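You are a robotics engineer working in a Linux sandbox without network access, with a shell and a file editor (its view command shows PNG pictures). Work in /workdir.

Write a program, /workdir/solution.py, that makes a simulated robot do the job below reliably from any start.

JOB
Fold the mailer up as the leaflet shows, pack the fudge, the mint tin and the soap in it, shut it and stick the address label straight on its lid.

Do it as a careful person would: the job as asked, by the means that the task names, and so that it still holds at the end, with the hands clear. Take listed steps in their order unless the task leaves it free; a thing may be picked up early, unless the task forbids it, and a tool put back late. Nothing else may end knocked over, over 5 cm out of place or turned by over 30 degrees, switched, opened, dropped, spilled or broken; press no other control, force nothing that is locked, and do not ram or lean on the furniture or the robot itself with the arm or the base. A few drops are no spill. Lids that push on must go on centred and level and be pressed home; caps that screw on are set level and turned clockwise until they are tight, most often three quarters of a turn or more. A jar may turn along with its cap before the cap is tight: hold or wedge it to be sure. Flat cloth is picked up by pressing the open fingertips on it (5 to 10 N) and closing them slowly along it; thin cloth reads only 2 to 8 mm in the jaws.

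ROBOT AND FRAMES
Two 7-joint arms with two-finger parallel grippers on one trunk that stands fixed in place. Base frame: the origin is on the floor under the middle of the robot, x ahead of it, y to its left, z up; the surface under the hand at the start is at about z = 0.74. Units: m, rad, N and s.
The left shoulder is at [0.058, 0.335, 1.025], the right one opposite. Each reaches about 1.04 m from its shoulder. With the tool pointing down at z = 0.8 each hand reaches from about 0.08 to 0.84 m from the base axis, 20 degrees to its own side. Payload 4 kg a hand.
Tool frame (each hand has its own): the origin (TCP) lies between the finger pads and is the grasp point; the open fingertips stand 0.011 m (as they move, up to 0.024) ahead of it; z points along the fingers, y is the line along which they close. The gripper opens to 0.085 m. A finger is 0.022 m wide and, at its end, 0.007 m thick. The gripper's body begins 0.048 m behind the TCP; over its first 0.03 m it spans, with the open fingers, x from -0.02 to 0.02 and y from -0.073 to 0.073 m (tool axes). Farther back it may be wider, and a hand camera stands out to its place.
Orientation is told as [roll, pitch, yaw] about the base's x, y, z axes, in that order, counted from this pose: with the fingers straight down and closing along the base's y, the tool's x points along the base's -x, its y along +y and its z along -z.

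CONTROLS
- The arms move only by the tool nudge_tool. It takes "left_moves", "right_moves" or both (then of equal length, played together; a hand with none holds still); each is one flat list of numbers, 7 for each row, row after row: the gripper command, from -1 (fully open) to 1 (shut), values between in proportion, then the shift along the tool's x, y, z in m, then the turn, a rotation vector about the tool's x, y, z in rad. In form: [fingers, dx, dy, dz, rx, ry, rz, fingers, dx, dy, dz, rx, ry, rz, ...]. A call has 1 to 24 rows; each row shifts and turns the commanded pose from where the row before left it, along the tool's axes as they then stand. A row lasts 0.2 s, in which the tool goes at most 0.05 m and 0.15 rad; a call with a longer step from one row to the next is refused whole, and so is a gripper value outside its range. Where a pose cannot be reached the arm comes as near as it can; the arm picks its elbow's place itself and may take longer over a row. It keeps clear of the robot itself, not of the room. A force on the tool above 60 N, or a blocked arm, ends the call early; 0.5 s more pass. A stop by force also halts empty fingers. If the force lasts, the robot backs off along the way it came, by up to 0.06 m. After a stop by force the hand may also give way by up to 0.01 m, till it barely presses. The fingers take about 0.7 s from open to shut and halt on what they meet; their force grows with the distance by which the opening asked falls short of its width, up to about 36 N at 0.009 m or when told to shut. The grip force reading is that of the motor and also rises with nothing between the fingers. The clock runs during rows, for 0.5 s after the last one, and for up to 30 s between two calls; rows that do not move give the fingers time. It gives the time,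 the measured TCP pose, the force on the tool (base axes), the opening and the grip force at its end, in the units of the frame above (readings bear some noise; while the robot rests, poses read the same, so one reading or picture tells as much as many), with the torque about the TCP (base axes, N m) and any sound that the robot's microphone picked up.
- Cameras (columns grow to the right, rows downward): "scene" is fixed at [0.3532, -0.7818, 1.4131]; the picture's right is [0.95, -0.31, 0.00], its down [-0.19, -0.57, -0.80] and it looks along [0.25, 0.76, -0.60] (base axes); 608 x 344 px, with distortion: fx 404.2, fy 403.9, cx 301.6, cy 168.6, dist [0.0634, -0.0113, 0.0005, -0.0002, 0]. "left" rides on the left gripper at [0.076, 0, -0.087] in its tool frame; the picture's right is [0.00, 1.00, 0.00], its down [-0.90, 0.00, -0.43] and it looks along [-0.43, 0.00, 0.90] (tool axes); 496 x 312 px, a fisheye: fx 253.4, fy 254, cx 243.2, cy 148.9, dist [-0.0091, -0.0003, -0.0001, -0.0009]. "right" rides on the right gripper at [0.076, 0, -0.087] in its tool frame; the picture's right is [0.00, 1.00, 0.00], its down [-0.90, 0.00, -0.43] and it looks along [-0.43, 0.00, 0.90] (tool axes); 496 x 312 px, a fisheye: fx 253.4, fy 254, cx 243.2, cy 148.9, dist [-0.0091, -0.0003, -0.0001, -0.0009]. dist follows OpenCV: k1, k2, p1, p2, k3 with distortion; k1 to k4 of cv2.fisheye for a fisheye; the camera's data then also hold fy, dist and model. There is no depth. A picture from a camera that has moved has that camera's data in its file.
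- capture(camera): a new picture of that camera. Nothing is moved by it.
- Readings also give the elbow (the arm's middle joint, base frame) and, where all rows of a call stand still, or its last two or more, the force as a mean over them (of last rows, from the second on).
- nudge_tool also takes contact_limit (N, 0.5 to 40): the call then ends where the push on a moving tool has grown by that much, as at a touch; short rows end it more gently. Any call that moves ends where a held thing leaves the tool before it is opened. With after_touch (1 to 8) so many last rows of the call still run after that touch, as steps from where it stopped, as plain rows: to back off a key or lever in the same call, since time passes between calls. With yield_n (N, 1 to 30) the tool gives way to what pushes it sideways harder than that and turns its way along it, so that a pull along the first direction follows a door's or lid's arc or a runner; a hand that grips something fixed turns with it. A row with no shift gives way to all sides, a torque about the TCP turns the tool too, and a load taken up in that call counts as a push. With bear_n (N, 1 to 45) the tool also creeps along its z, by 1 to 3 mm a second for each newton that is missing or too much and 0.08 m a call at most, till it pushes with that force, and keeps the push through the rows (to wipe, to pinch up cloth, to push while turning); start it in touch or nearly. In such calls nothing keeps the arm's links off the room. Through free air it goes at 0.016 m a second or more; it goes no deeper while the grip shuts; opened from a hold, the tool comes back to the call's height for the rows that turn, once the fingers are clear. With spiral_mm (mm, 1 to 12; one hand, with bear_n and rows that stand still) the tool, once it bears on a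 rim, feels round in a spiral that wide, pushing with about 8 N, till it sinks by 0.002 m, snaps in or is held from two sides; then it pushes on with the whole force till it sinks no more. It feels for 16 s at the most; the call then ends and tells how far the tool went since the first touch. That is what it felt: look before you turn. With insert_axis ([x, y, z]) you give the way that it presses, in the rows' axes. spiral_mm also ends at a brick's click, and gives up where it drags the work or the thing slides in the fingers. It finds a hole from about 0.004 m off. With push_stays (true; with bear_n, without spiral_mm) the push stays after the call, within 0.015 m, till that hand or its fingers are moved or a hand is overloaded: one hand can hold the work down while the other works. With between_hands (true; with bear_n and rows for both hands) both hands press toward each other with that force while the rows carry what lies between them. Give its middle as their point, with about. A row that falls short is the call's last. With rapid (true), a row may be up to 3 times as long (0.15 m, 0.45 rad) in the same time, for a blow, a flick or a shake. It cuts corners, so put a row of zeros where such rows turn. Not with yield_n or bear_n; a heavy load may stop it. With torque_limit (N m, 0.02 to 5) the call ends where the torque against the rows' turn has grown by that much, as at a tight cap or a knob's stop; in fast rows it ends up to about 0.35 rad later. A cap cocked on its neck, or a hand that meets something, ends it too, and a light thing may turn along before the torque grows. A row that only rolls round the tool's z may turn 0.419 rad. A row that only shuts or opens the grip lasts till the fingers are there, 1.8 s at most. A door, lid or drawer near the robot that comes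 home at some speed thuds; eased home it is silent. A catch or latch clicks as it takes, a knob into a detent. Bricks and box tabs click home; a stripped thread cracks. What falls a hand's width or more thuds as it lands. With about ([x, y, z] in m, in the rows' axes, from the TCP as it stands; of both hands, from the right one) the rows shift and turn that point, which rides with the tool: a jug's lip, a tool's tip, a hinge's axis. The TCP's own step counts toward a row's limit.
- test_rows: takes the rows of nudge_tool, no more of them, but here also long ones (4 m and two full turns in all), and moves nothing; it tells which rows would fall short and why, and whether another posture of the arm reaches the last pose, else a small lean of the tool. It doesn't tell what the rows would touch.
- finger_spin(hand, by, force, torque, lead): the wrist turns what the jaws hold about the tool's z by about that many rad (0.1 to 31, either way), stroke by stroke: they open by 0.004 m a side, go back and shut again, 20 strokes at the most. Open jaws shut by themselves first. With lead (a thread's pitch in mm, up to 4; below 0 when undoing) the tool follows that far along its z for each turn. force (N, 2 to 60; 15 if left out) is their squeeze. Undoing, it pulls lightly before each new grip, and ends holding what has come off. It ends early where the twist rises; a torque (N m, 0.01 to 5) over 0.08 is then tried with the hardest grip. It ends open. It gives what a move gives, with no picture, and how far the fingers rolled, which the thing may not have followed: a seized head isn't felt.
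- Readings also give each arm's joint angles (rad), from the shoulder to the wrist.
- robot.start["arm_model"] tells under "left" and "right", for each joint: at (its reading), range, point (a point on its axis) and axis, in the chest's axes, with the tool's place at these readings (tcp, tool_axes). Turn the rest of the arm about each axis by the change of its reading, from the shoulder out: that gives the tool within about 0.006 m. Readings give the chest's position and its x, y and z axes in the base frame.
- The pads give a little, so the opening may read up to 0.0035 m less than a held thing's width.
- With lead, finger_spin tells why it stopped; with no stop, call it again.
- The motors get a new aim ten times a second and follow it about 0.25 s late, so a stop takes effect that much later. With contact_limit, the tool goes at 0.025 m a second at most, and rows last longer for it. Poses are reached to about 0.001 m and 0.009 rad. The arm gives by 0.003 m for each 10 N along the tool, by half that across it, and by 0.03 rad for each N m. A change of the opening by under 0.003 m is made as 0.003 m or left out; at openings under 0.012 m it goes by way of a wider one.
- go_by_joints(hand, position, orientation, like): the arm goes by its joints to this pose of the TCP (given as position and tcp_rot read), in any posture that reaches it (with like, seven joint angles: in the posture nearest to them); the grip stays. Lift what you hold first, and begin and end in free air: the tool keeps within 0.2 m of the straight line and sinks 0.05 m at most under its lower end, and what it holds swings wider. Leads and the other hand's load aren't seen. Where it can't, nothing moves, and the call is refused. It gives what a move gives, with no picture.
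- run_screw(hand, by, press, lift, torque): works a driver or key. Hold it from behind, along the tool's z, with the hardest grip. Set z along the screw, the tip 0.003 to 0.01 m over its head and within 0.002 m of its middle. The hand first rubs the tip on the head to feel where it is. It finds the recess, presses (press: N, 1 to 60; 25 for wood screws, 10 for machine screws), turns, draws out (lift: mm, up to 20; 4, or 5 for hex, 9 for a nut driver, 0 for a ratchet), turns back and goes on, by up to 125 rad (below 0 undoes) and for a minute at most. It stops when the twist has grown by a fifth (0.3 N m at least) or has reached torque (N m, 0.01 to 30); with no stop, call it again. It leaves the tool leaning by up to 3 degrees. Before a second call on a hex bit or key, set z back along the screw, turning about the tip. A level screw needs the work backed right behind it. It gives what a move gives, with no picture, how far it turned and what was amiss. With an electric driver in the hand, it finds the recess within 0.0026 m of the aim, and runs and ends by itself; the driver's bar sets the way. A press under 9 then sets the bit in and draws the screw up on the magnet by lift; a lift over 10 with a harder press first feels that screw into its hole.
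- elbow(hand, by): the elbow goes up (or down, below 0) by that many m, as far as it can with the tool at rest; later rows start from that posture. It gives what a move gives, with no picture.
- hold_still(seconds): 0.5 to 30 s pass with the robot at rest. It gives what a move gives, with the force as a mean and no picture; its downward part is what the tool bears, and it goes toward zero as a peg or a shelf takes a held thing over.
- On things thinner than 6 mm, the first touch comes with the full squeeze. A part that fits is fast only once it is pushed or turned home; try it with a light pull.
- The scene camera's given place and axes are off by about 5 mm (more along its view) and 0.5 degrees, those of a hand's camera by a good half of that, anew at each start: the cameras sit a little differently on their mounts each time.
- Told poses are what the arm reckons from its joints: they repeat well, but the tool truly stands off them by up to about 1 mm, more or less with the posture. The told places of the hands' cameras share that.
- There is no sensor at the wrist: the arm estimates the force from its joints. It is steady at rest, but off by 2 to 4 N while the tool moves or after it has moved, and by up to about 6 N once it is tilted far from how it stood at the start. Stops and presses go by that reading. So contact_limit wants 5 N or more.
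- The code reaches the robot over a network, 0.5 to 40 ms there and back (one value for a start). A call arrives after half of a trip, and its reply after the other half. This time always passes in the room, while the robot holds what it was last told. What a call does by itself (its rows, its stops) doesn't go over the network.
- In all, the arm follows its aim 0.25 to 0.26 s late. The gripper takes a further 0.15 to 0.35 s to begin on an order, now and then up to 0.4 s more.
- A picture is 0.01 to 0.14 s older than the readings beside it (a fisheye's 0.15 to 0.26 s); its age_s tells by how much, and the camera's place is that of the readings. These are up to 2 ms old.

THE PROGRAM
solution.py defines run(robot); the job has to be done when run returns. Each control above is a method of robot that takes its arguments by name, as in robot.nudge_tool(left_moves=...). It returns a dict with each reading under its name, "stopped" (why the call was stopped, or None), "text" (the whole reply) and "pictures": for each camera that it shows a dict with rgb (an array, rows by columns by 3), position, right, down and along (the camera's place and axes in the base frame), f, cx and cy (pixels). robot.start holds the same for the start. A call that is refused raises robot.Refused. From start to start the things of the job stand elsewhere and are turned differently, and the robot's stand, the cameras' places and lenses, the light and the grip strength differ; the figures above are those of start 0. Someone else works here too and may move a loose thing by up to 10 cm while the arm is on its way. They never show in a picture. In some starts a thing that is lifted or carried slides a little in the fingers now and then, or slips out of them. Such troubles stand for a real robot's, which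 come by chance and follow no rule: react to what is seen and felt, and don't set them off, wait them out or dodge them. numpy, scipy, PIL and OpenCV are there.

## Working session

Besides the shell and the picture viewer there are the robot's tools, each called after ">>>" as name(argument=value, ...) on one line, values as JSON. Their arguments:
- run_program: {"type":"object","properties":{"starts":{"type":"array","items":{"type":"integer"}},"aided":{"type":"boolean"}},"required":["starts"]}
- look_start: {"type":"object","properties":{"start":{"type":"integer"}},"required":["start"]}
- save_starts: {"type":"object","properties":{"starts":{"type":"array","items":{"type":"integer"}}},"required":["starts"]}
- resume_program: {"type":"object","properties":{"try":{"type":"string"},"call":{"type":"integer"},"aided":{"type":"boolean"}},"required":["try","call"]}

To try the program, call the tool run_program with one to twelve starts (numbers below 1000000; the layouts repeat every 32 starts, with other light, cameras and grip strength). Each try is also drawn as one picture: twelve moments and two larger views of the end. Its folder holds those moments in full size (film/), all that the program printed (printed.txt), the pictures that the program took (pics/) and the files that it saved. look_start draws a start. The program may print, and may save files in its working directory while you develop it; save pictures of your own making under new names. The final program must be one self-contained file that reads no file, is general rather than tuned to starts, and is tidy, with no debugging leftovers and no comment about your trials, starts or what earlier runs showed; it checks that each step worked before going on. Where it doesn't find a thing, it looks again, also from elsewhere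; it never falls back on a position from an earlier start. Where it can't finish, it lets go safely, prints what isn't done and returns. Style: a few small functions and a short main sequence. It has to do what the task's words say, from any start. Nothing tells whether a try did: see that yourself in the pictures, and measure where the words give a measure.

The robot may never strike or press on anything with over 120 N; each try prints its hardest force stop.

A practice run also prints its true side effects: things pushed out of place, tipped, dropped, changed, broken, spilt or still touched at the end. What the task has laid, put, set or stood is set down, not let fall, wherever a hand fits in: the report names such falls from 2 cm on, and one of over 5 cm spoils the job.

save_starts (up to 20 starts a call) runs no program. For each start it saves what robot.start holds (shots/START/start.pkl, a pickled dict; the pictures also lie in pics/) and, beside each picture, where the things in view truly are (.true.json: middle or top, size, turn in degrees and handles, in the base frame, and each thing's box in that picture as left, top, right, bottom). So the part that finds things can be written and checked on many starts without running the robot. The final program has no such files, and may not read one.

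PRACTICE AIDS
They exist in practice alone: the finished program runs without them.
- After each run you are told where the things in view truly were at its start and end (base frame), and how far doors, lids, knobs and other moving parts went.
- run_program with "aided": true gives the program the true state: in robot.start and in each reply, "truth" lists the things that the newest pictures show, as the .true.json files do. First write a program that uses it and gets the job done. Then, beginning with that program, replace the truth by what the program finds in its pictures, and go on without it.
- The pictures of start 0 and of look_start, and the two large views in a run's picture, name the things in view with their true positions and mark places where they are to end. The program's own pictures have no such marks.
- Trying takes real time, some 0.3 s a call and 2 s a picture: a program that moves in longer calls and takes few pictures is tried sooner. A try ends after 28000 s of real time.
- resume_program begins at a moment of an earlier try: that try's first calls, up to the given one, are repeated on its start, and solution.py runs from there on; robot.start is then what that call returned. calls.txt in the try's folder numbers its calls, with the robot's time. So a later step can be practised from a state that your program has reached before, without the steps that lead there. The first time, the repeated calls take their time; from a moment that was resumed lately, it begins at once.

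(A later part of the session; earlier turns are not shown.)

```bash
cd /workdir && cat src/3_arms.py src/4_lay.py
```

```text
# ---------------------------------------------------------------- moving

OPEN, SHUT = 0.085, 0.0
DOWN = turn('y', 180)
SHOULDER = np.array([0.058, 0.335, 1.025])
POSTURE = [-0.3, 0.4, -0.7, 1.3, 0.3, 1.6, 2.6]


def tip_ahead(opening):
    """How far the fingertips stand ahead of the TCP."""
    return np.sqrt(0.0575 ** 2 - (opening / 2 - 0.0057) ** 2) - 0.033


def tip(x=0, y=0, z=0, spin=0, lean_x=0, lean_y=0, opening=SHUT):
    """The tool's pose with the fingertips at x, y, z and the wrist leaning toward X and Y.

    With no spin the fingers close along X and the camera is on the -Y side."""
    return (shift(x, y, z) @ turn('x', -lean_y) @ turn('y', lean_x) @ turn('z', spin + 90) @ DOWN
            @ shift(z=-tip_ahead(opening)))


def back(pose, by):
    return pose @ shift(z=-by)


def up(pose, by):
    return shift(z=by) @ pose


def spun(pose, by):
    return frame((turn('z', by) @ pose)[:3, :3], point(pose))


def spin_of(hand, pose):
    """The pose's spin, within the range of this hand's wrist."""
    return -hand * wrap(-hand * np.degrees(np.arctan2(-pose[1, 0] - pose[0, 1], pose[1, 1] - pose[0, 0])), -70)


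def path(hand, start, goal, step):
    """Poses from start to goal, at most step m apart, that spin the wrist the way round that it can go."""
    by = spin_of(hand, goal) - spin_of(hand, start)
    if abs(by) > 100:
        halfway = spun(blend(start, spun(goal, -by), 0.5), by / 2)
        return path(hand, start, halfway, step) + path(hand, halfway, goal, step)
    count = int(np.ceil(max(1, norm(point(goal) - point(start)) / step, norm(twist(start, goal)) / min(0.145, 8 * step))))
    return [blend(start, goal, (i + 1) / count) for i in range(count)]


def stretch(hand, pose):
    """How far the wrist is from the shoulder at this pose."""
    return norm(point(pose, z=-0.3095) - SHOULDER * [1, -hand, 1])


def overview(hand, x=0.3):
    return on_table(0.4, 0.03) @ tip(hand * x, 0, 0.46, lean_y=-5)


class Bot:
    """The robot, with what it was last told and what it knows of the mailer."""

    def __init__(self, robot):
        self.robot, self.reading, self.heard = robot, robot.start, ''
        self.aim = {hand: self.pose(hand) for hand in HANDS}
        self.opening = dict.fromkeys(HANDS, OPEN)
        self.mounts, self.mailer = {}, {}
        self.taken = {}  # for a hand that carries something, the pose at which it took it

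    @property
    def box(self):
        return on_table(self.mailer['x'], self.mailer['y'], self.mailer['yaw'])

    def note(self, reading):
        self.reading = reading
        self.heard += ' '.join(re.findall(r'heard:.*', reading['text']))

    def read(self, hand, what):
        return self.reading[f'{HANDS[hand]}_{what}']

    def pose(self, hand):
        return frame(Rotation.from_euler('xyz', self.read(hand, 'tcp_rot')).as_matrix(), self.read(hand, 'position')) @ DOWN

    def rows(self, hand, way, step):
        """Cut a way of poses and openings into (opening, pose) rows."""
        rows = [(self.opening[hand], self.aim[hand])]
        for goal in way:
            opening, last = rows[-1]
            rows += [(goal, last)] if np.isscalar(goal) else [(opening, pose) for pose in path(hand, last, goal, step)]
        return rows[1:]

    def play(self, rows):
        """Send as many rows as a call takes. Returns how many are done."""
        count, moves = min(24, max(map(len, rows.values()))), {}
        for hand, own in rows.items():
            moves[HANDS[hand] + '_moves'] = numbers = []
            for i in range(count):
                self.opening[hand], goal = own[i] if i < len(own) else (self.opening[hand], self.aim[hand])
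                row = np.round([*point(inv(self.aim[hand]) @ goal), *twist(self.aim[hand], goal)], 4)
                numbers += [float(1 - 2 * self.opening[hand] / OPEN), *row.tolist()]
                self.aim[hand] = self.aim[hand] @ frame(cv2.Rodrigues(row[3:])[0], row[:3])
        self.note(self.robot.nudge_tool(**moves))
        text, stopped = self.reading['text'], self.reading['stopped']
        self.aim.update({hand: self.pose(hand) for hand in rows if stopped or f'{HANDS[hand]} hand out of reach' in text})
        if any(float(by) > 0.015 for by in re.findall(r'short by ([\d.]+) m', text)):
            raise Failed('a pose is out of reach')
        if stopped and 'left the tool' not in stopped:
            raise Failed(stopped)
        if stopped and self.taken:
            self.taken = {}
            raise Slipped(stopped)
        return int((re.findall(r'stopped in row (\d+)', text) or [count])[0]) - 1 if stopped else count

    def move(self, ways, step=0.04):
        """Move the hands together, each along its way of poses and openings, by step m in a row."""
        todo = {hand: self.rows(hand, way, step) for hand, way in ways.items()}
        while todo:
            done = self.play(todo)
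            todo = {hand: [(rows[done][0], pose) for pose in path(hand, self.aim[hand], rows[done][1], 1.05 * step)]
                    + rows[done + 1:] for hand, rows in todo.items() if rows[done:]}

    def go(self, hand, *way, step=0.04):
        self.move({hand: way}, step)

    def wait(self, seconds):
        self.note(self.robot.hold_still(seconds=seconds))

    def views(self, *hands):
        """Pictures from hands that rest in free air, where their aims can be put right, too."""
        self.wait(0.5)
        self.aim.update({hand: blend(self.aim[hand], self.pose(hand), 0.4) for hand in hands or HANDS})
        return [View(hand, self.robot.capture(camera=HANDS[hand])['pictures'][HANDS[hand]], self.mounts)
                for hand in hands or HANDS]

    def home(self, hand):
        """Go high over the table, with the elbow out and the wrist's whole turn ahead."""
        if np.abs(np.subtract(self.read(hand, 'joint angles'), POSTURE))[[0, 2, 6]].max() < 1.4:
            return self.go(hand, overview(hand))
        angles = Rotation.from_matrix((overview(hand) @ DOWN)[:3, :3]).as_euler('xyz')
        self.reading = self.robot.go_by_joints(hand=HANDS[hand], position=point(overview(hand)).tolist(),
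                                               orientation=angles.tolist(), like=POSTURE)
        self.wait(0.5)
        self.aim[hand] = self.pose(hand)

    def perch(self, hand):
        """Where a hand waits beside the mailer, with its camera on it."""
        return on_table(self.mailer['x'], self.mailer['y']) @ tip(hand * 0.25, -0.02, 0.25, 0, hand * 28)

    def park(self, *hands):
        self.move({hand: [self.perch(hand)] for hand in hands or HANDS})

    def look(self, *creases, hands=tuple(HANDS)):
        """Measure where the mailer is, and the angles of these creases."""
        for height in (0, 0.08):
            self.move({hand: [up(self.perch(hand), height)] for hand in hands})
            views = self.views(*hands)
            state = track(views, 'mailer', self.mailer, creases)
            if state['agreement'] < 0.92:
                again = [track(views, 'mailer', s, creases) for s in (state, find(views, 'mailer', self.mailer)) if s]
                state = best([state, *again], 0.7)
            if state:
                self.mailer = state
                return views
        raise Failed('the mailer is not seen')


# ---------------------------------------------------------------- laying the work out

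PACKING_PLACE = on_table(0.53, 0.02)
MIDDLE, RADIUS = shift(y=0.05), 0.275  # of the circle round the flat blank
GRIPS = {name: tip(z=0.0055, lean_y=12 if name == 'fudge' else -18, opening=GOODS[name][1]) for name in GOODS}


def locate(bot, name, hand):
    """Look for a thing from above, then from other places."""
    for y in (0.3, 0.42, 0.16):
        bot.go(hand, overview(hand, y))
        found = find(bot.views(hand), name)
        if found:
            return found
    raise Failed(f'the {name} is not seen')


def calibrate(bot):
    """See the flat blank from several sides, to learn its place and how the cameras sit on the hands."""
    mounts = {(kind, hand, i): spread for kind, spread in (('offset', 0.003), ('tilt', 0.4))
              for hand in HANDS for i in range(3)}
    for _ in range(3):
        bot.move({hand: [OPEN, overview(hand)] for hand in HANDS})
        views = bot.views()
        bot.mailer = find(views, 'mailer') or locate(bot, 'mailer', LEFT)
        middle = on_table(*point(bot.box @ MIDDLE)[:2])
        tour = {h: [middle @ tip(h * 0.2, -0.06, 0.2, 0, h * 20), middle @ tip(h * 0.2, 0, 0.24, -h * 90, h * 35),
                    middle @ tip(h * 0.14, 0, 0.22, -h * 180, h * 10, -20)] for h in HANDS}
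        for stop in range(3):
            bot.move({hand: [tour[hand][stop]] for hand in HANDS})
            views += bot.views()
        bot.move({hand: [tour[hand][1], overview(hand)] for hand in HANDS})
        state = fit(views, 'mailer', bot.mailer, {**PLACE, **mounts})
        log('   calibrate', state['agreement'], np.array([state[k] * (1000 if k[0] == 'offset' else 1) for k in mounts]))  # DEV
        if state['agreement'] > 0.85:
            bot.mounts.update({key: state.pop(key) for key in mounts})
            bot.mailer = state
            return views
    raise Failed('the blank could not be measured')


def plan(bot, views):
    """Choose where the mailer is worked on: clear of the table's edge, the leaflet and the feeder."""
    label = find(views[1:2], 'label') or locate(bot, 'label', RIGHT)
    label['yaw'] = wrap(label['yaw'], -180, 180)
    feeder = max(point(on_table(**label), x, y)[1] for x in (-0.06, 0.06) for y in (-0.026, 0.092))
    y = max(0.03, feeder + 0.375)
    top = table_top(views)
    bot.edge, bot.end = np.percentile(GRID[top, 0], 0.5), np.percentile(GRID[top, 1], 99.5)
    behind = (GRID[..., 0] > bot.edge + 0.3) & (abs(GRID[..., 1] - y) < 0.2) & ~top & ~from_above(views, 'mailer')
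    leaflet = GRID[blobs(cv2.morphologyEx(np.uint8(behind), cv2.MORPH_OPEN, np.ones((4, 4))))[0]]
    room = np.min(leaflet[:, 0] - np.sqrt(RADIUS ** 2 - (leaflet[:, 1] - y) ** 2)) - 0.055
    yaw = -91.5 + 50 * y
    bot.flat_place, bot.far_place, bot.place = (
        on_table(x, y, yaw) for x in (min(max(0.49, bot.edge + 0.07), room), max(0.57, bot.edge + 0.115), 0.515))
    log('   plan', np.array([bot.edge, bot.end, room, feeder, y]) * 1000)  # DEV


def leeway(bot, spots):
    """How far spots on the table lie from where the blank and the left hand will pass."""
    beside = spots[:, 1] - point(PACKING_PLACE)[1] - 0.19
    if ('top', RIGHT) in bot.mailer:
        return beside
    way = np.linspace(point(bot.box @ MIDDLE), point(bot.flat_place @ MIDDLE), 10)[:, None, :2]
    return np.min([norm(spots - way, axis=2).min(0) - RADIUS, norm(spots - point(bot.place, -0.28)[:2], axis=1) - 0.06,
                   beside], 0)


def grip(name, state):
    """The left hand's pose for the grip with which one of the goods is packed. None if it is out of reach."""
    for spin in sorted(wrap(state['yaw'] + half, -5) for half in (0, 180)):
        pose = on_table(state['x'], state['y'], spin - 90) @ GRIPS[name]
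        if spin < 250 and 0.27 < stretch(LEFT, pose) < 0.715:
            return pose
    return None


def far_grip(name, state):
    """Like grip, with the wrist leaning toward the shoulder as far as the reach needs."""
    place = point(on_table(**state), z=0.007)
    out = (place - SHOULDER) * [1, 1, 0]
    tilt = cv2.Rodrigues(np.cross(out, [0, 0, 1]) / norm(out) * np.clip((norm(out) - 0.69) / 0.33, 0, 0.5))[0]
    return frame(tilt, place) @ tip(spin=wrap(state['yaw'], 10, 180) - 90, opening=GOODS[name][1])


def squeeze(bot, name):
    """Shut the fingers on a good. They feel their way to the fudge's carton, which jaws that are held up would crush."""
    width = GOODS[name][1]
    for short in np.arange(0.0007 if name == 'fudge' else 0.002, 0.0032, 0.00015):
        bot.go(LEFT, width + 0.004, width - short)
        log('   squeeze', name, short * 1000, bot.read(LEFT, 'grip_force'))  # DEV
        if bot.read(LEFT, 'grip_force') > 1.25:
            return True
    return False


def pick(bot, name, choose):
    """Take one of the goods with the left hand and lift it just over the others. Returns where it lay."""
    for _ in range(4):
        state = locate(bot, name, LEFT)
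        for height in (0.12, 0.035):
            pose = choose(name, state) if state else None
            if pose is not None:
                bot.go(LEFT, GOODS[name][1] + 0.018, up(pose, height))
                state = best([track(bot.views(LEFT), name, state)], 0.45)
        pose = choose(name, state) if state else None
        if pose is not None:
            bot.go(LEFT, up(pose, 0.025))
            bot.go(LEFT, pose, step=0.01)
            if squeeze(bot, name):
                bot.taken = {LEFT: pose}
                bot.go(LEFT, up(pose, 0.019), step=0.01)
                return state
            bot.go(LEFT, GOODS[name][1] + 0.018, up(pose, 0.1))
    raise Slipped(f'the {name} could not be taken')


def set_down(bot, pose, opening):
    bot.go(LEFT, pose, step=0.008)
    bot.taken = {}
    bot.go(LEFT, opening)


def put_aside(bot, name, others):
    """Move one of the goods to the nearest spot that is out of the way and within reach."""
    spots = GRID[::3, ::3].reshape(-1, 2)
    reach = norm(spots - SHOULDER[:2], axis=1)
    slack = np.min([leeway(bot, spots) - 0.01, spots[:, 0] - bot.edge, bot.end - spots[:, 1], reach - 0.3, 0.72 - reach]
                   + [norm(spots - [s['x'], s['y']], axis=1) - norm(GOODS[n]) / 2 - 0.02 for n, s in others.items()], 0)
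    free = spots[slack > norm(GOODS[name]) / 2]
    if not len(free):
        raise Failed(f'there is no room for the {name}')
    with contextlib.suppress(Slipped):
        state = pick(bot, name, far_grip)
        x, y = min(free, key=lambda p: (grip(name, dict(state, x=p[0], y=p[1])) is None, norm(p - [state['x'], state['y']])))
        there = shift(x - state['x'], y - state['y']) @ bot.taken[LEFT]
        bot.go(LEFT, up(there, 0.019), step=0.025)
        set_down(bot, there, GOODS[name][1] + 0.018)
    bot.go(LEFT, up(bot.aim[LEFT], 0.1))


def make_room(bot, names):
    """See to it that these goods lie out of the way and within reach."""
    for _ in range(8):
        bot.go(LEFT, overview(LEFT))
        views = bot.views(LEFT)
        goods = {name: find(views, name) or locate(bot, name, LEFT) for name in names}
        log('   goods', goods)  # DEV
        amiss = [name for name, state in goods.items()
                 if grip(name, state) is None or leeway(bot, rims(name, state)[0][:, :2]).min() < 0]
        if not amiss:
            return
        name = max(amiss, key=lambda name: goods[name]['y'])
        put_aside(bot, name, {other: state for other, state in goods.items() if other != name})
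    raise Failed('the goods are in the way')


def slide(bot, goal, *creases):
    """Slide and turn the mailer to a place, under a fingertip of each hand."""
    for _ in range(14):
        now, to = bot.box @ MIDDLE, goal @ MIDDLE
        angle = np.degrees(twist(now, to)[2])
        if norm(point(bot.box) - point(goal)) < 0.012 and abs(angle) < 3:
            return
        angle = 0 if norm(point(now) - point(to)) > 0.04 and abs(angle) > 10 else np.clip(1.6 * angle, -70, 70)
        to = frame((now @ turn('z', angle))[:3, :3], point(to))
        across = on_table(*point(bot.box, 0, 0.005)[:2], -90 - angle / 2)
        tips = {h: on_table(*point(across, h * 0.12)[:2]) @ tip(0, 0, 2 * CARD, 0, h * 15, -12) for h in HANDS}
        bot.move({hand: [SHUT, back(tips[hand], 0.12), back(tips[hand], 0.01)] for hand in HANDS})
        bot.move({hand: [up(tips[hand], -0.003)] for hand in HANDS}, step=0.005)
        count = int(2 + abs(angle) / 8)
        bot.move({hand: [shift(*point(blend(now, to, t) @ inv(now) @ across, hand * 0.12) - point(across, hand * 0.12))
                         @ bot.aim[hand] for t in np.linspace(0, 1.08, count)[1:]] for hand in HANDS}, step=0.025)
        bot.move({hand: [back(bot.aim[hand], 0.12)] for hand in HANDS})
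        bot.look(*creases)
    raise Failed('the mailer does not slide into place')



def lay_out(bot):
    for hand in HANDS:
        bot.home(hand)
    plan(bot, calibrate(bot))
    make_room(bot, GOODS)
    mark('room')  # DEV
    bot.look()
    slide(bot, bot.flat_place)
```

```bash
cd /workdir && cat src/5_fold.py
```

```text
# ---------------------------------------------------------------- folding the tray

SET = 8  # seconds for which a crease is held bent past its angle, since card springs back
PRESS = 47  # N with which tabs are pressed home
WALLS = ('wall', FRONT), ('wall', BACK)
EARS = [('ear', side, end) for side in HANDS for end in (FRONT, BACK)]


def hold(bot, hand, pose, opening, push=0.012):
    """Press on the card that the fingertips touch at this pose."""
    bot.go(hand, opening, up(pose, 0.1), up(pose, 0.012))
    bot.go(hand, up(pose, -push), step=0.006)


def let_go(bot, hand):
    """Open, if shut on card, and draw the hand back along its fingers."""
    if 0.001 < bot.read(hand, 'opening') < 0.025:
        bot.go(hand, 0.04)
    bot.go(hand, back(bot.aim[hand], 0.1))


def lift_edge(bot, hand, hinge, along, length, spin):
    """Bend a flat panel up by rubbing a fingertip up its edge."""
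    def at(a, r):
        return hinge @ tip(r * cos(a) + 0.0075, along, r * sin(a) - 0.0022, spin)

    start = at(0, length + 0.008)
    bot.go(hand, SHUT, up(start, 0.1), up(start, 0.01))
    bot.go(hand, start, step=0.004)
    arc = np.degrees(np.r_[0, 0, np.arange(0.01, length * 1.5, 0.015)] / length)
    bot.go(hand, at(0, length), *[at(a, length - np.interp(a, [20, 70], [0.007, 0.004])) for a in (*arc, 90)])
    bot.go(hand, at(75, length), at(60, length + 0.02))


def push_over(bot, hand, at, radius, way_in, angle):
    """Get a fingertip under a lifted panel and push it over. at(d, z) is d outside the hinge and z high."""
    def arc(start, stop):
        return [at(radius * cos(a), radius * sin(a) + 0.002) for a in np.linspace(start, stop, 6)]

    bot.go(hand, up(at(*way_in[0]), 0.06), at(*way_in[0]))
    bot.go(hand, *[at(*p) for p in way_in[1:]], at(0, radius + 0.002), step=0.015)
    bot.go(hand, *arc(100, angle))
    bot.wait(SET)
    bot.go(hand, *arc(angle - 12, 80), at(0.02, 0.11))


def lift_ear(bot, end):
    """Bend a wall's left ear up a little, as a handle."""
    box, ear = bot.box, ('ear', LEFT, end)
    way = [box @ tip(-0.22, 0, 0.2, 90), box @ tip(-0.17, end * 0.088, 0.12, 180)]
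    bot.go(LEFT, SHUT, *way)
    hold(bot, RIGHT, box @ tip(0, end * 0.088, 0.0055, 0, 25), SHUT)
    lift_edge(bot, LEFT, box @ ear_hinge(LEFT, end, 0), -end * 0.029, 0.053, 0)
    bot.go(LEFT, *way[::-1])
    let_go(bot, RIGHT)
    bot.mailer[ear] = 40
    bot.look(ear)
    return bot.mailer[ear] > 25


def raise_wall(bot, end):
    """Pinch the lifted ear and swing its wall up and over."""
    def at(a):
        plate = ear_hinge(LEFT, end, a) @ fold(np.interp(a, [0, 80, 100, 147], [45, 0, -3, -18]))
        pinch = shift(0.016, -end * 0.038) @ turn('z', -end * 22) @ fold(90) @ turn('z', -end * 90)
        return back(box @ plate @ pinch, tip_ahead(SHUT))

    box, ear, now = bot.box, ('ear', LEFT, end), bot.mailer.get(('wall', end), 0)
    clear = box @ tip(-0.24, 0, 0.2, 90, -20)
    bot.go(LEFT, 0.025, clear, back(at(now), 0.06))
    bot.go(LEFT, at(now), step=0.015)
    bot.go(LEFT, SHUT)
    bot.go(LEFT, *map(at, np.linspace(now, 146, 19)[1:]))
    bot.wait(SET)
    bot.go(LEFT, *map(at, np.linspace(134, 82, 9)))
    bot.go(LEFT, 0.04)
    bot.go(LEFT, back(at(82), 0.06), clear)
    bot.mailer.update({('wall', end): 80, ear: 5})
    bot.look(('wall', end), ear)
    return bot.mailer['wall', end] > 73


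def fold_ears(bot, side):
    """Sweep the two ears of one side inward, while the other hand holds the base."""
    def at(end, a, r=0.042):
        x, y, _ = point(ear_hinge(side, end, 85) @ fold(a), r, 0, -0.009)
        heading = turn('z', -side * end * np.interp(a, [0, 150], [-15, 25]))
        spin = -side * np.interp(a, [0, 60], [20, 0]) * (end == BACK)
        return box @ shift(x, y, np.interp(a, [0, 90], [0.012, 0.02])) @ heading @ tip(0, 0, 0, spin, side * (47 + 5 * end))

    box, ears = bot.box, [('ear', side, FRONT), ('ear', side, BACK)]
    hold(bot, -side, box @ tip(0.04 if side == LEFT else -0.025, -0.005, 0.005, 0, 0, -12, 0.04), 0.04)
    for ear in ears:
        if bot.mailer.get(ear, 0) < 70:
            start = at(ear[2], -45, 0.05)
            bot.go(side, SHUT, up(back(start, 0.08), 0.04))
            bot.go(side, start, start, *[at(ear[2], a) for a in range(-20, 161, 10)])
            bot.wait(SET)
            bot.go(side, *[at(ear[2], a) for a in range(130, 69, -20)], back(at(ear[2], 70), 0.12))
            bot.mailer[ear] = 90
    bot.park(side)
    bot.go(-side, up(bot.aim[-side], 0.12))
    bot.look(*WALLS, *ears)
    return all(bot.mailer[ear] > 70 for ear in ears)


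def pull_upright(bot, end):
    """Pull a wall that leans out upright by its left ear."""
    def at(a):
        return (bot.box @ wall_hinge(end) @ fold(a - 90) @ inv(wall_hinge(end))
                @ tip(-0.095, end * 0.022, 0.04, 0, 0, -15 if end == BACK else 10))

    now = bot.mailer['wall', end]
    bot.go(LEFT, 0.04, back(at(now), 0.08), back(at(now), 0.05), back(at(now), 0.05), at(now))
    bot.go(LEFT, SHUT)
    bot.go(LEFT, *map(at, np.linspace(now, 94, 6)))
    bot.wait(1)
    bot.go(LEFT, 0.04)
    bot.go(LEFT, back(at(94), 0.08))
    bot.mailer['wall', end] = 82
    bot.look(*WALLS, *EARS)
    return bot.mailer['wall', end] > 73


def clamp(bot, side):
    """Hold the mailer by what stands on one side: its finished wall, or its two ears."""
    def at(z, y=0.008):
        return bot.box @ tip(side * 0.095, y, z, 0, 0, -25)

    bot.go(side, 0.04, at(0.13, -0.02), at(0.09, -0.01), at(0.09, -0.01), at(0.022))
    bot.go(side, SHUT)
    bot.go(side, at(0.018), step=0.005)


def bend_inner(bot, side):
    """Crease a side's inner wall so that it stands up."""
    box, inner = bot.box, ('inner', side)
    if bot.mailer.get(inner, 0) < 25:
        lift_edge(bot, side, box @ side_hinge(side) @ shift(0.0759), 0, 0.0653, 90 * side - 90)
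    push_over(bot, side, lambda d, z: box @ tip(side * (0.1817 + d), 0, z, 0, side * 15), 0.04,
              [(0.075, 0.015), (0.06, 0.015), (0.045, 0.022), (0.025, 0.036)], 170)
    bot.mailer[inner] = 90
    bot.look(inner, hands=[side])
    return bot.mailer[inner] > 65


def lift_outer(bot, side):
    """Lift a side's outer wall by the inner one, far enough for a finger to get under it."""
    def at(outer, inner, r=0.042):
        x, _, z = point(side_hinge(side) @ fold(outer) @ shift(0.0759) @ fold(inner), r)
        return bot.box @ tip(x, -0.01, z, 0, -side * (outer + inner - 90))

    bot.go(side, 0.05, at(0, 90, 0.092), at(0, 90, 0.092), at(0, 90))
    bot.go(side, SHUT)
    bot.go(side, *[at(a, 90 - 0.58 * a) for a in range(4, 49, 4)])
    bot.go(side, 0.045)
    bot.go(side, bot.box @ tip(side * 0.125, -0.01, 0.14))
    bot.mailer['outer', side] = 25
    bot.look(('outer', side), ('inner', side), hands=[side])
    return bot.mailer['outer', side] > 10


def roll_in(bot, side):
    """Raise the outer wall with one finger, roll the inner wall in with the other and press its tabs home."""
    def outside(x, z, opening, lean=0):
        y = np.interp(z, [0.02, 0.05], [0.012, 0]) * (lean == 0)
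        return (box @ tip(side * (0.0995 + x), y, z, 0, side * lean, lean / 3 - 20, opening)
                @ shift(y=side * opening / 2))

    def under(a, opening):
        return outside(0.064 * cos(a), 0.06 * sin(a), opening, 60)

    def inside(x, z, opening=0.019):
        return box @ tip(side * x, 0.012, z, 0, -side * 4, -24, opening) @ shift(y=-side * opening / 2)

    box, bot.heard = bot.box, ''
    bot.go(side, OPEN, *[outside(x, z, OPEN, 60) for x, z in ((0.14, 0.11), (0.125, 0.013), (0.11, 0.013))])
    bot.go(side, under(13, OPEN), step=0.02)
    bot.go(side, *[under(a, OPEN) for a in range(20, 61, 10)])
    bot.go(side, 0.036, *[under(60, opening) for opening in (OPEN, 0.06, 0.036)])
    bot.go(side, *[under(a, 0.036) for a in (70, 80, 90)])
    bot.go(side, *[outside(0, 0.05 + lean / 6000, 0.036, lean) for lean in range(55, -1, -5)])
    bot.go(side, outside(0, 0.04, 0.036), outside(0, 0.022, 0.036), step=0.008)
    bot.go(side, SHUT, *[outside(0, 0.022, opening) for opening in np.linspace(0.036, 0.009, 5)])
    bot.wait(4)
    bot.go(side, 0.019, inside(0.092, 0.02))
    bot.go(side, inside(0.1, 0.02))
    bot.go(side, inside(0.1, 0.003), 0.013, step=0.004)
    for z in np.arange(0, -0.025, -0.003):
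        if norm(bot.read(side, 'ft_force')) < PRESS:
            bot.go(side, inside(0.1, z))
    bot.wait(3)
    bot.go(side, inside(0.091, 0.02))
    bot.go(side, 0.04)
    bot.go(side, inside(0.075, 0.12, 0.04))
    bot.mailer.update({(crease, side): 90 for crease in ('outer', 'top', 'inner')})
    bot.look(('outer', side), hands=[side])
    return 'click' in bot.heard and bot.mailer['outer', side] > 80


def until(step, bot, *args, tries=3):
    """Repeat a step until its own check finds it done."""
    if not any(step(bot, *args) for _ in range(tries)):
        raise Failed(f"{step.__name__.replace('_', ' ')} did not work")
    mark(step.__name__ + str(args))  # DEV


def fold_side(bot, side):
    clamp(bot, -side)
    bot.look(*WALLS, hands=[side])
    for step in (bend_inner, lift_outer, roll_in):
        until(step, bot, side)
    if side == LEFT:  # pressing the other ears down draws the front and back walls in against the finished side
        bot.go(RIGHT, up(bot.aim[RIGHT], -0.018), bot.aim[RIGHT], step=0.003)
    else:
        bot.go(LEFT, up(PACKING_PLACE @ inv(bot.box) @ bot.aim[LEFT], 0.003), step=0.012)
        bot.mailer.update(x=point(PACKING_PLACE)[0], y=point(PACKING_PLACE)[1], yaw=-90)
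    let_go(bot, -side)
    bot.look(*WALLS, ('outer', side))


def fold_tray(bot):
    for end, next_place in ((BACK, bot.far_place), (FRONT, bot.place)):
        until(lift_ear, bot, end)
        until(raise_wall, bot, end)
        slide(bot, next_place, *WALLS)
    for side in HANDS:
        until(fold_ears, bot, side)
    for end in (BACK, FRONT):
        until(pull_upright, bot, end)
    for side in HANDS:
        fold_side(bot, side)
        mark('side')  # DEV
```

```bash
cd /workdir && cat src/6_pack.py src/7_shut.py src/8_label.py src/9_main.py
```

```text
# ---------------------------------------------------------------- packing

SLOTS = {'mint tin': shift(0, 0.007, CARD), 'soap': shift(0, 0.007, CARD + GOODS_HEIGHT),
         'fudge': shift(0, 0.004, CARD + 2 * GOODS_HEIGHT + 0.0047) @ turn('x', 10) @ turn('z', 90)}


def check_held(bot, name):
    """See that the left hand still holds the good."""
    top = bot.aim[LEFT] @ inv(GRIPS[name]) @ shift(z=GOODS_HEIGHT)
    view, = bot.views(LEFT)
    seen = view.sample(view.mask(name), np.array([point(top, 0.3 * y, y) for y in np.linspace(-0.03, 0.03, 30)]))
    log('   in hand', name, seen.mean(), point(top) * 1000, [(t['centre'], t['tilt']) for n, t in TR.items() if name in n])  # DEV
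    if seen.mean() < 0.2 and bot.read(LEFT, 'grip_force') < 1:
        bot.taken = {}
        raise Slipped(f'the {name} is not in the hand')


def pack(bot, name):
    """Lay one of the goods on the stack in the mailer: the hand has no room to put them side by side."""
    make_room(bot, list(SLOTS)[list(SLOTS).index(name):])
    beside = bot.box @ shift(-0.27, -0.03, 0.019) @ turn('z', 90 * (name == 'fudge')) @ GRIPS[name]
    with contextlib.suppress(Slipped):
        pick(bot, name, grip)
        bot.go(LEFT, beside, up(beside, 0.075), step=0.025)
        bot.look(hands=[RIGHT])
        check_held(bot, name)
        goal = SLOTS[name] @ GRIPS[name]
        over = [bot.box @ shift(0, -0.2 * z, z) @ goal for z in (0.1 - point(SLOTS[name])[2], 0.015)]
        bot.go(LEFT, *over, step=0.02)
        set_down(bot, bot.box @ goal, GOODS[name][1] + 0.007)
    bot.go(LEFT, back(bot.aim[LEFT], 0.12))
    seen = GRID[from_above(bot.views(LEFT), name, point(SLOTS[name])[2] + GOODS_HEIGHT)]
    bot.go(LEFT, up(beside, 0.13))
    inside = abs((seen - point(bot.box)[:2]) @ bot.box[:2, :2]) < [0.09, 0.06]
    log('   inside', inside.all(1).sum(), len(seen))  # DEV
    return inside.all(1).sum() > 60


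def pack_goods(bot):
    for name in SLOTS:
        until(pack, bot, name, tries=5)


# ---------------------------------------------------------------- shutting the lid

LID, FLAP, WINGS = ('lid',), ('flap',), [('wing', side) for side in HANDS]
LID_HINGE, LID_TOP = shift(0, 0.059, 0.07025), 0.0715


def fold_flap(bot):
    """Pinch the flap from the left and roll it forward."""
    def at(a):
        return box @ LID_HINGE @ shift(z=0.1147) @ turn('x', a) @ tip(-0.05, 0, 0.026, 90, -68)

    box, now = bot.box, bot.mailer.get(FLAP, 0)
    clear = box @ tip(-0.24, 0, 0.24, 90, -30)
    bot.go(LEFT, 0.04, clear, back(at(now), 0.08), back(at(now), 0.08), at(now))
    bot.go(LEFT, SHUT)
    bot.go(LEFT, *map(at, np.linspace(now, 105, 15)[1:]))
    bot.wait(SET)
    bot.go(LEFT, *map(at, range(96, 71, -8)))
    bot.go(LEFT, 0.04)
    bot.go(LEFT, back(at(72), 0.12), back(at(0), 0.12), clear)
    bot.mailer[FLAP] = 62
    bot.look(LID, FLAP, hands=[LEFT])
    return bot.mailer[FLAP] > 50


def fold_wing(bot, side):
    """Sweep one of the lid's wings forward and in."""
    def at(a):
        x, y = 0.087 + 0.045 * cos(a) + 0.009 * sin(a), 0.059 - 0.045 * sin(a) + 0.011 * cos(a)
        return box @ shift(side * x, y, 0.125) @ turn('z', -side * np.interp(a, [0, 150], [-5, 40])) @ tip(lean_x=side * 60)

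    box = bot.box
    bot.go(side, SHUT, back(at(-30), 0.08))
    bot.go(side, at(-30), *map(at, range(-30, 171, 10)))
    bot.wait(SET)
    bot.go(side, *map(at, range(130, 69, -20)), back(at(70), 0.1))
    bot.mailer['wing', side] = 90
    bot.look(LID, ('wing', side), hands=[side])
    return bot.mailer['wing', side] > 80


def clamp_front(bot):
    """Hold the mailer by its front wall, with the left hand."""
    pose = bot.box @ tip(-0.04, -0.059, 0.035, 90, -25)
    bot.go(LEFT, 0.03, back(pose, 0.12), back(pose, 0.06), back(pose, 0.06), pose)
    bot.go(LEFT, SHUT)
    bot.go(LEFT, up(pose, -0.004), step=0.005)


def shut_lid(bot):
    """Keep the flap tucked in between the open fingers while they swing the lid down, then press it home."""
    def on_flap(a):
        _, y, z = point(LID_HINGE @ shift(z=0.1147) @ turn('x', a), 0, CARD / 2, 0.04)
        return box @ tip(-0.015, y + gap / 2 + 0.0075 * (a < 90), z, 90, opening=gap)

    def astride(a):
        lid, slope = min(a, 45), min(a, 45) + 38
        r = (gap - CARD / 2 * (sin(slope) + 1 / cos(lid))) / (cos(slope) + sin(slope) * sin(lid) / cos(lid))
        _, y, z = point(turn('x', lid) @ shift(z=0.1147) @ turn('x', 128), 0, CARD / 2, r)
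        return box @ LID_HINGE @ turn('x', a - lid) @ tip(-0.015, y + gap / 2, z, 90, opening=gap)

    def on_lid(a, opening=0.072):
        _, y, z = point(LID_HINGE @ turn('x', a), 0, CARD / 2, 0.058)
        return box @ tip(-0.015, y, z, 90, 0, np.interp(a, [70, 78], [-25, 0]), opening) @ shift(y=opening / 2)

    box, gap = bot.box, 0.045
    rim_top = box @ tip(0.1, -0.005, 0.07, 90, 30, opening=0.06)
    bot.move({LEFT: [gap, up(bot.perch(LEFT), 0.03), up(on_flap(60), 0.04)],
              RIGHT: [0.06, box @ tip(0.24, -0.03, 0.2, 90, 10), back(rim_top, 0.055), up(rim_top, 0.01)]})
    bot.go(RIGHT, up(rim_top, -0.012), step=0.005)
    bot.go(LEFT, *map(on_flap, range(60, 101, 10)), astride(10))
    bot.go(LEFT, *map(astride, np.linspace(13, 70, 20)), step=0.01)
    for a, opening in np.linspace((70, gap), (78, 0.072), 7)[1:]:
        bot.go(LEFT, opening, on_lid(a, opening))
    bot.go(LEFT, *map(on_lid, range(80, 91, 2)), up(on_lid(90), -0.01), step=0.005)
    bot.wait(SET)
    bot.move({LEFT: [up(on_lid(90), 0.1)], RIGHT: [back(rim_top, 0.1), box @ tip(0.24, -0.03, 0.2, 90, 10)]})
    bot.mailer.update({LID: 90, FLAP: 90})
    bot.look(LID)
    return bot.mailer[LID] > 84


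def shut_mailer(bot):
    clamp(bot, RIGHT)
    bot.look(LID, hands=[LEFT])
    until(fold_flap, bot)
    until(fold_wing, bot, LEFT)
    let_go(bot, RIGHT)
    bot.look(LID, FLAP, *WINGS)
    clamp_front(bot)
    bot.look(LID, hands=[RIGHT])
    until(fold_wing, bot, RIGHT)
    let_go(bot, LEFT)
    bot.look(LID, FLAP, *WINGS)
    mark('wings')  # DEV
    until(shut_lid, bot, tries=1)


# ---------------------------------------------------------------- labelling

LABEL_PLACE = shift(0.02, 0.002, LID_TOP)
LABEL_VIEW = tip(-0.07, 0.02, 0.1, 250, -10)


def by_tab(roll, y=0, z=0, lean=40):
    """The right hand's pose on the label's front edge, in the label's frame."""
    return tip(0, y - 0.037, z, -90, roll, -lean)


def reach_label(bot):
    """Bring the open right hand just above the label's free edge. Returns the label's frame and the hand's roll."""
    for _ in range(4):
        state, views = locate(bot, 'label', RIGHT), []
        for spin in (0, -90):
            bot.go(RIGHT, OPEN, on_table(state['x'], state['y']) @ turn('z', spin) @ tip(0, 0.06, FEEDER_HEIGHT + 0.1))
            views += bot.views(RIGHT)
        state = best([track(views, 'label', dict(state, yaw=wrap(state['yaw'], -180, 180)))], 0.7)
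        log('   label', state, TR.get('address label'))  # DEV
        if state:
            label = up(on_table(**state), FEEDER_HEIGHT)
            roll = max((0, 10, -10, 20, -20, 30), key=lambda roll: min(stretch(RIGHT, label @ by_tab(roll)), 0.285))
            above = label @ by_tab(roll, 0, 0.08)
            bot.go(RIGHT, 0.03, above, label @ by_tab(roll, -0.01, 0.03))
            if near(label_offset(bot, RIGHT, label), 0.008, 8):
                return label, roll
            bot.go(RIGHT, above)
    raise Failed('the label is not seen')


def label_offset(bot, hand, place):
    """The frame of the label that this hand sees lying about this place, in that place's frame. None if there is none."""
    x, y, z = point(place)
    state = dict(x=x, y=y, z=z - TABLE - FEEDER_HEIGHT, yaw=np.degrees(np.arctan2(place[1, 0], place[0, 0])))
    state = track(bot.views(hand), 'label', state)
    log('   label off', state, point(place) * 1000, (inv(place) @ on_table(**state))[1, 0] * 57.3, [TR['address label'][k] for k in ('centre', 'yaw', 'tilt')] if TR else '')  # DEV
    return inv(place) @ up(on_table(**state), z - TABLE) if state['agreement'] > 0.35 else None


def near(offset, distance, angle):
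    return offset is not None and norm(point(offset)) < distance and abs(offset[1, 0]) < sin(angle)


def peel_label(bot, label, roll):
    """Pinch the label's free edge and peel it off the feeder."""
    pose = label @ by_tab(roll)
    bot.go(RIGHT, back(pose, 0.015), back(pose, 0.015), pose, step=0.01)
    bot.go(RIGHT, 0.016)
    bot.go(RIGHT, SHUT, pose @ shift(y=0.008), pose @ shift(y=0.008), SHUT)
    bot.taken = {RIGHT: pose}
    bot.go(RIGHT, *[label @ by_tab(roll, *p) for p in ((0.005, 0.015), (0.007, 0.03), (0.02, 0.06), (0.03, 0.11))], step=0.005)
    if near(label_offset(bot, RIGHT, label), 0.03, 20):
        raise Slipped('the label is still on the feeder')


def lay_label(bot, roll):
    """Set the hanging label's far edge on the lid and lower the rest, anew until it lies straight."""
    place = aim = bot.box @ LABEL_PLACE
    for last in (False, False, True):
        way = [aim @ by_tab(roll, 0.087 * (1 - cos(a)), 0.087 * sin(a), np.interp(a, [35, 65], [50, 40]))
               for a in (65, 50, 35, 20, 7)]
        bot.go(RIGHT, up(way[0], 0.04), step=0.025)
        bot.go(RIGHT, *way, step=0.01)
        bot.go(LEFT, OPEN, place @ LABEL_VIEW)
        offset = label_offset(bot, LEFT, place)
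        if offset is not None:
            offset[1, 3] = max(offset[1, 3], 0)  # it can slide out of the fingers, but not into them
            if last or near(offset, 0.007, 3.5):
                return aim
            aim = place @ inv(place @ offset) @ aim
        bot.park(LEFT)
        bot.go(RIGHT, *way[::-1], up(way[0], 0.04), step=0.01)
    raise Slipped('the label is not in the hand')


def press_label(bot, y):
    pose = bot.box @ LABEL_PLACE @ tip(0, y, 0, 180, 0, 5, 0.04)
    bot.go(LEFT, 0.04, up(bot.aim[LEFT], 0.03), up(pose, 0.02), up(pose, 0.005))
    bot.go(LEFT, up(pose, -0.012), step=0.004)


def stick_label(bot):
    """The label is pressed on before the fingers let go of it, since its glue holds on to them."""
    try:
        label, roll = reach_label(bot)
        peel_label(bot, label, roll)
        bot.look(hands=[LEFT])
        aim = lay_label(bot, roll)
    except Slipped:
        bot.taken = {}
        bot.go(RIGHT, up(bot.aim[RIGHT], 0.05))
        return False
    press_label(bot, 0.02)
    bot.taken = {}
    bot.go(RIGHT, 0.012, bot.aim[RIGHT] @ shift(y=0.006))
    bot.go(RIGHT, aim @ by_tab(roll, -0.03, 0.025, 50) @ shift(y=0.006), step=0.005)
    bot.go(RIGHT, aim @ by_tab(roll, -0.05, 0.08), bot.perch(RIGHT))
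    for y in (-0.01, -0.038, 0.038):
        press_label(bot, y)
    bot.go(LEFT, up(bot.aim[LEFT], 0.05), OPEN, bot.box @ LABEL_PLACE @ LABEL_VIEW)
    if not near(label_offset(bot, LEFT, bot.box @ LABEL_PLACE), 0.012, 5):
        raise Failed('the label is not stuck on straight')
    return True


def label_mailer(bot):
    until(stick_label, bot)


# ---------------------------------------------------------------- the job

def withdraw(bot):
    """Put back what a hand still carries, let go of the mailer and take the hands clear."""
    for hand in HANDS:
        with contextlib.suppress(Failed, bot.robot.Refused):
            if hand in bot.taken:
                pose = bot.taken.pop(hand)
                bot.go(hand, up(bot.aim[hand], 0.08), up(pose, 0.1), pose, step=0.02)
                bot.go(hand, bot.opening[hand] + 0.025)
            if point(bot.aim[hand])[2] < TABLE + 0.23:
                let_go(bot, hand)
                bot.go(hand, shift(y=-hand * 0.1) @ bot.aim[hand])
            bot.go(hand, overview(hand))


def run(robot):
    bot = Bot(robot)
    steps = [lay_out, fold_tray, pack_goods, shut_mailer, label_mailer]
    steps = globals().get('STEPS', lambda: steps)()  # DEV
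    try:
        while steps:
            steps[0](bot)
            mark(steps[0].__name__)  # DEV
            del steps[0]
    except (Failed, robot.Refused) as why:
        log('FAILED', *[f'{f.name}:{f.lineno}' for f in traceback.extract_tb(sys.exc_info()[2])], why)  # DEV
        print(f'Stopped: {why}. Not done:', ', '.join(step.__name__.replace('_', ' ') for step in steps))
    withdraw(bot)
```

```bash
cd /workdir && cat hook.py ed.py lg2 rl.py
```

```text
# ======================================================== DEV
import sys, time, pickle, traceback
np.set_printoptions(precision=1, suppress=True, linewidth=200)
LOG = open('log.txt', 'w'); MOV = open('moves.txt', 'w'); SHOTS = []; TR = {}; SEEN = {}; CALLS = [0]
def short(v):
    if isinstance(v, dict): return '{' + ' '.join(f'{k}:{short(x)}' for k, x in v.items()) + '}'
    return f'{v:.4g}' if isinstance(v, float) else str(v)
def log(*a):
    for f in (LOG, MOV): print(*map(short, a), file=f, flush=True)
KEY = {'front wall': ('wall', -1), 'back wall': ('wall', 1), 'lid': ('lid',), 'tuck flap': ('flap',)}
for _s, _n in HANDS.items():
    KEY.update({f'{_n} front ear': ('ear', _s, -1), f'{_n} back ear': ('ear', _s, 1), f'{_n} outer wall': ('outer', _s), f'{_n} wall top': ('top', _s), f'{_n} inner wall': ('inner', _s), f'{_n} lid wing': ('wing', _s)})
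def nm(k): return {('wall', -1): 'F', ('wall', 1): 'B', ('lid',): 'Lid', ('flap',): 'T'}.get(k) or 'L R'[k[1] + 1] + ('f b'[k[2] + 1] if len(k) > 2 else '') + k[0][0]
class Spy:
    def __init__(s, robot): s.r = robot; s.start = robot.start; s.Refused = robot.Refused; s.told = {}; s.t = 0
    def __getattr__(s, name):
        def call(**k):
            r = getattr(s.r, name)(**k); CALLS[0] += 1; s.t = r.get('time_s', s.t)
            T = {t['name']: t for t in r.get('truth', [])}; TR.update(T)
            if name != 'capture': SEEN.clear()
            SEEN.update(T)
            f = sys._getframe(1); w = []
            while f and len(w) < 2:
                if f.f_code.co_name not in ('play', 'move', 'go', 'wait', 'views', '<lambda>', 'look2'): w.append(f'{f.f_code.co_name}:{f.f_lineno}')
                f = f.f_back
            if name == 'capture':
                SHOTS.append(dict(r['pictures'][k['camera']], truth=r.get('truth'), cam=k['camera'], t=s.t, call=CALLS[0], where=w[0])); return r
            o = f"{CALLS[0]} {'<'.join(w)} t{s.t:.0f}"
            for h, n in HANDS.items():
                if n + '_moves' in k or k.get('hand') == n:
                    o += f" {n[0]}:e" + ','.join(f'{v:.0f}' for v in (r[n + '_position'] - point(BOT.aim[h])) * 1000) + ' F' + ','.join(f'{v:.0f}' for v in r[n + '_ft_force']) + f" w{r[n + '_opening'] * 1000:.0f} g{r[n + '_grip_force']:.0f}"
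                    o += ' J' + ','.join(f'{v:.1f}' for v in r[n + '_joint angles'])
            if 'mailer' in T:
                m = T['mailer']; v = (*m['centre'][:2], m['yaw'], m['tilt'])
                if v != s.told.get('m'): o += f' | {v}'; s.told['m'] = v
            for n, t in T.items():
                if 'now' in t and abs(t['now'] - s.told.get(n, 0)) > (0.05 if 'roll_in' in w[0] else 0.9): o += f" {nm(KEY[n[7:]])}={t['now']:.{int('roll_in' in w[0])}f}"; s.told[n] = t['now']
            print(o, file=MOV, flush=True)
            for l in r['text'].split('\n'):
                if not l.startswith(('time_s', 'left_', 'right_', 'chest', 'left joints allow', 'right joints allow')): log(f'   >> {CALLS[0]}', w[0], l[:200])
            return r
        return call
_look = Bot.look
def look2(s, *creases, **k):
    try: return _look(s, *creases, **k)
    finally:
        m = s.mailer; o = f"  look {CALLS[0]} t{s.robot.t:.0f} ({m['x'] * 1000:.0f},{m['y'] * 1000:.0f},{wrap(m['yaw']):.1f}) q{m['agreement']:.2f}"
        if 'mailer' in SEEN: t = SEEN['mailer']; o += f" err {(m['x'] - t['centre'][0]) * 1000:.1f},{(m['y'] - t['centre'][1]) * 1000:.1f},{wrap(m['yaw'] - t['yaw']):.1f}"
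        true = {KEY[n[7:]]: t['now'] for n, t in SEEN.items() if 'now' in t}
        log(o, *[f"{nm(c)}={m.get(c, 0):.0f}" + (f'/{true[c]:.0f}' if c in true else '') for c in creases])
        for p in SHOTS[-len(k.get('hands', HANDS)):]: p.update(state=dict(m), creases=creases)
Bot.look = look2
_init = Bot.__init__
def init2(s, robot):
    global BOT
    BOT = s; _init(s, Spy(robot))
    if RESUME: s.__dict__.update(min(map(pickle.loads, RESUME), key=lambda d: sum(norm(d['aim'][h] - s.aim[h]) * 0.05 + norm(point(d['aim'][h] - s.aim[h])) for h in HANDS))); CALLS[0] = s.calls
Bot.__init__ = init2
def mark(name):
    BOT.calls = CALLS[0]; log(f'== {name} call {CALLS[0]} t{BOT.robot.t:.0f}')
    pickle.dump({k: v for k, v in BOT.__dict__.items() if k not in ('robot', 'reading')}, open(f'state{CALLS[0]}.pkl', 'wb'))
_run = run
def run(robot):
    t0 = time.time()
    try: _run(robot)
    except Exception: log('EXC', *[f'{f.name}:{f.lineno}' for f in traceback.extract_tb(sys.exc_info()[2])], repr(sys.exc_info()[1]))
    finally: mark('end'); pickle.dump((SHOTS, BOT.mounts), open('shots2.pkl', 'wb')); log('real', time.time() - t0)
def sub(f,old,new):
    p=[x for x in __import__('glob').glob('/workdir/src/*.py') if f in x][0]; s=open(p).read(); assert s.count(old)==1,(f,old,s.count(old)); open(p,'w').write(s.replace(old,new))
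def between(f,a,b,new):
    p=[x for x in __import__('glob').glob('/workdir/src/*.py') if f in x][0]; s=open(p).read(); i=s.index(a); j=s.index(b,i) if b else len(s); open(p,'w').write(s[:i]+new+s[j:])
#!/bin/sh
cd /workdir; p=${1:-$(ls runs | tail -1 | cut -c1-3)}; for d in runs/$p*; do echo "#### $d"; cat $d/log.txt; tail -5 $d/printed.txt; done
import glob,re,sys
for r in sorted(glob.glob(f'runs/{sys.argv[1]}*')):
    L=open(r+'/moves.txt').read().split('\n'); out=[];cur=None
    for l in L:
        if ' roll_in:' in l.split('<')[0] and l[0].isdigit():
            if cur is None: cur=[]; out.append(cur)
            m=re.search(r'F(-?\d+),(-?\d+),(-?\d+)',l); i=re.search(r'[LR]i=(\d+)',l)
            cur.append((f'{m[2]},{m[3]}' if m else 'w')+(f'/{i[1]}' if i else ''))
        elif 'heard' in l and cur: cur[-1]+='*'
        elif l.startswith('  look'):
            if cur is None: pre=l.split('err')[-1].split()[0]
            else: cur.append('pre '+pre)
            cur=None
    for c in out: print(r[14:],' '.join(c[7:]))
```

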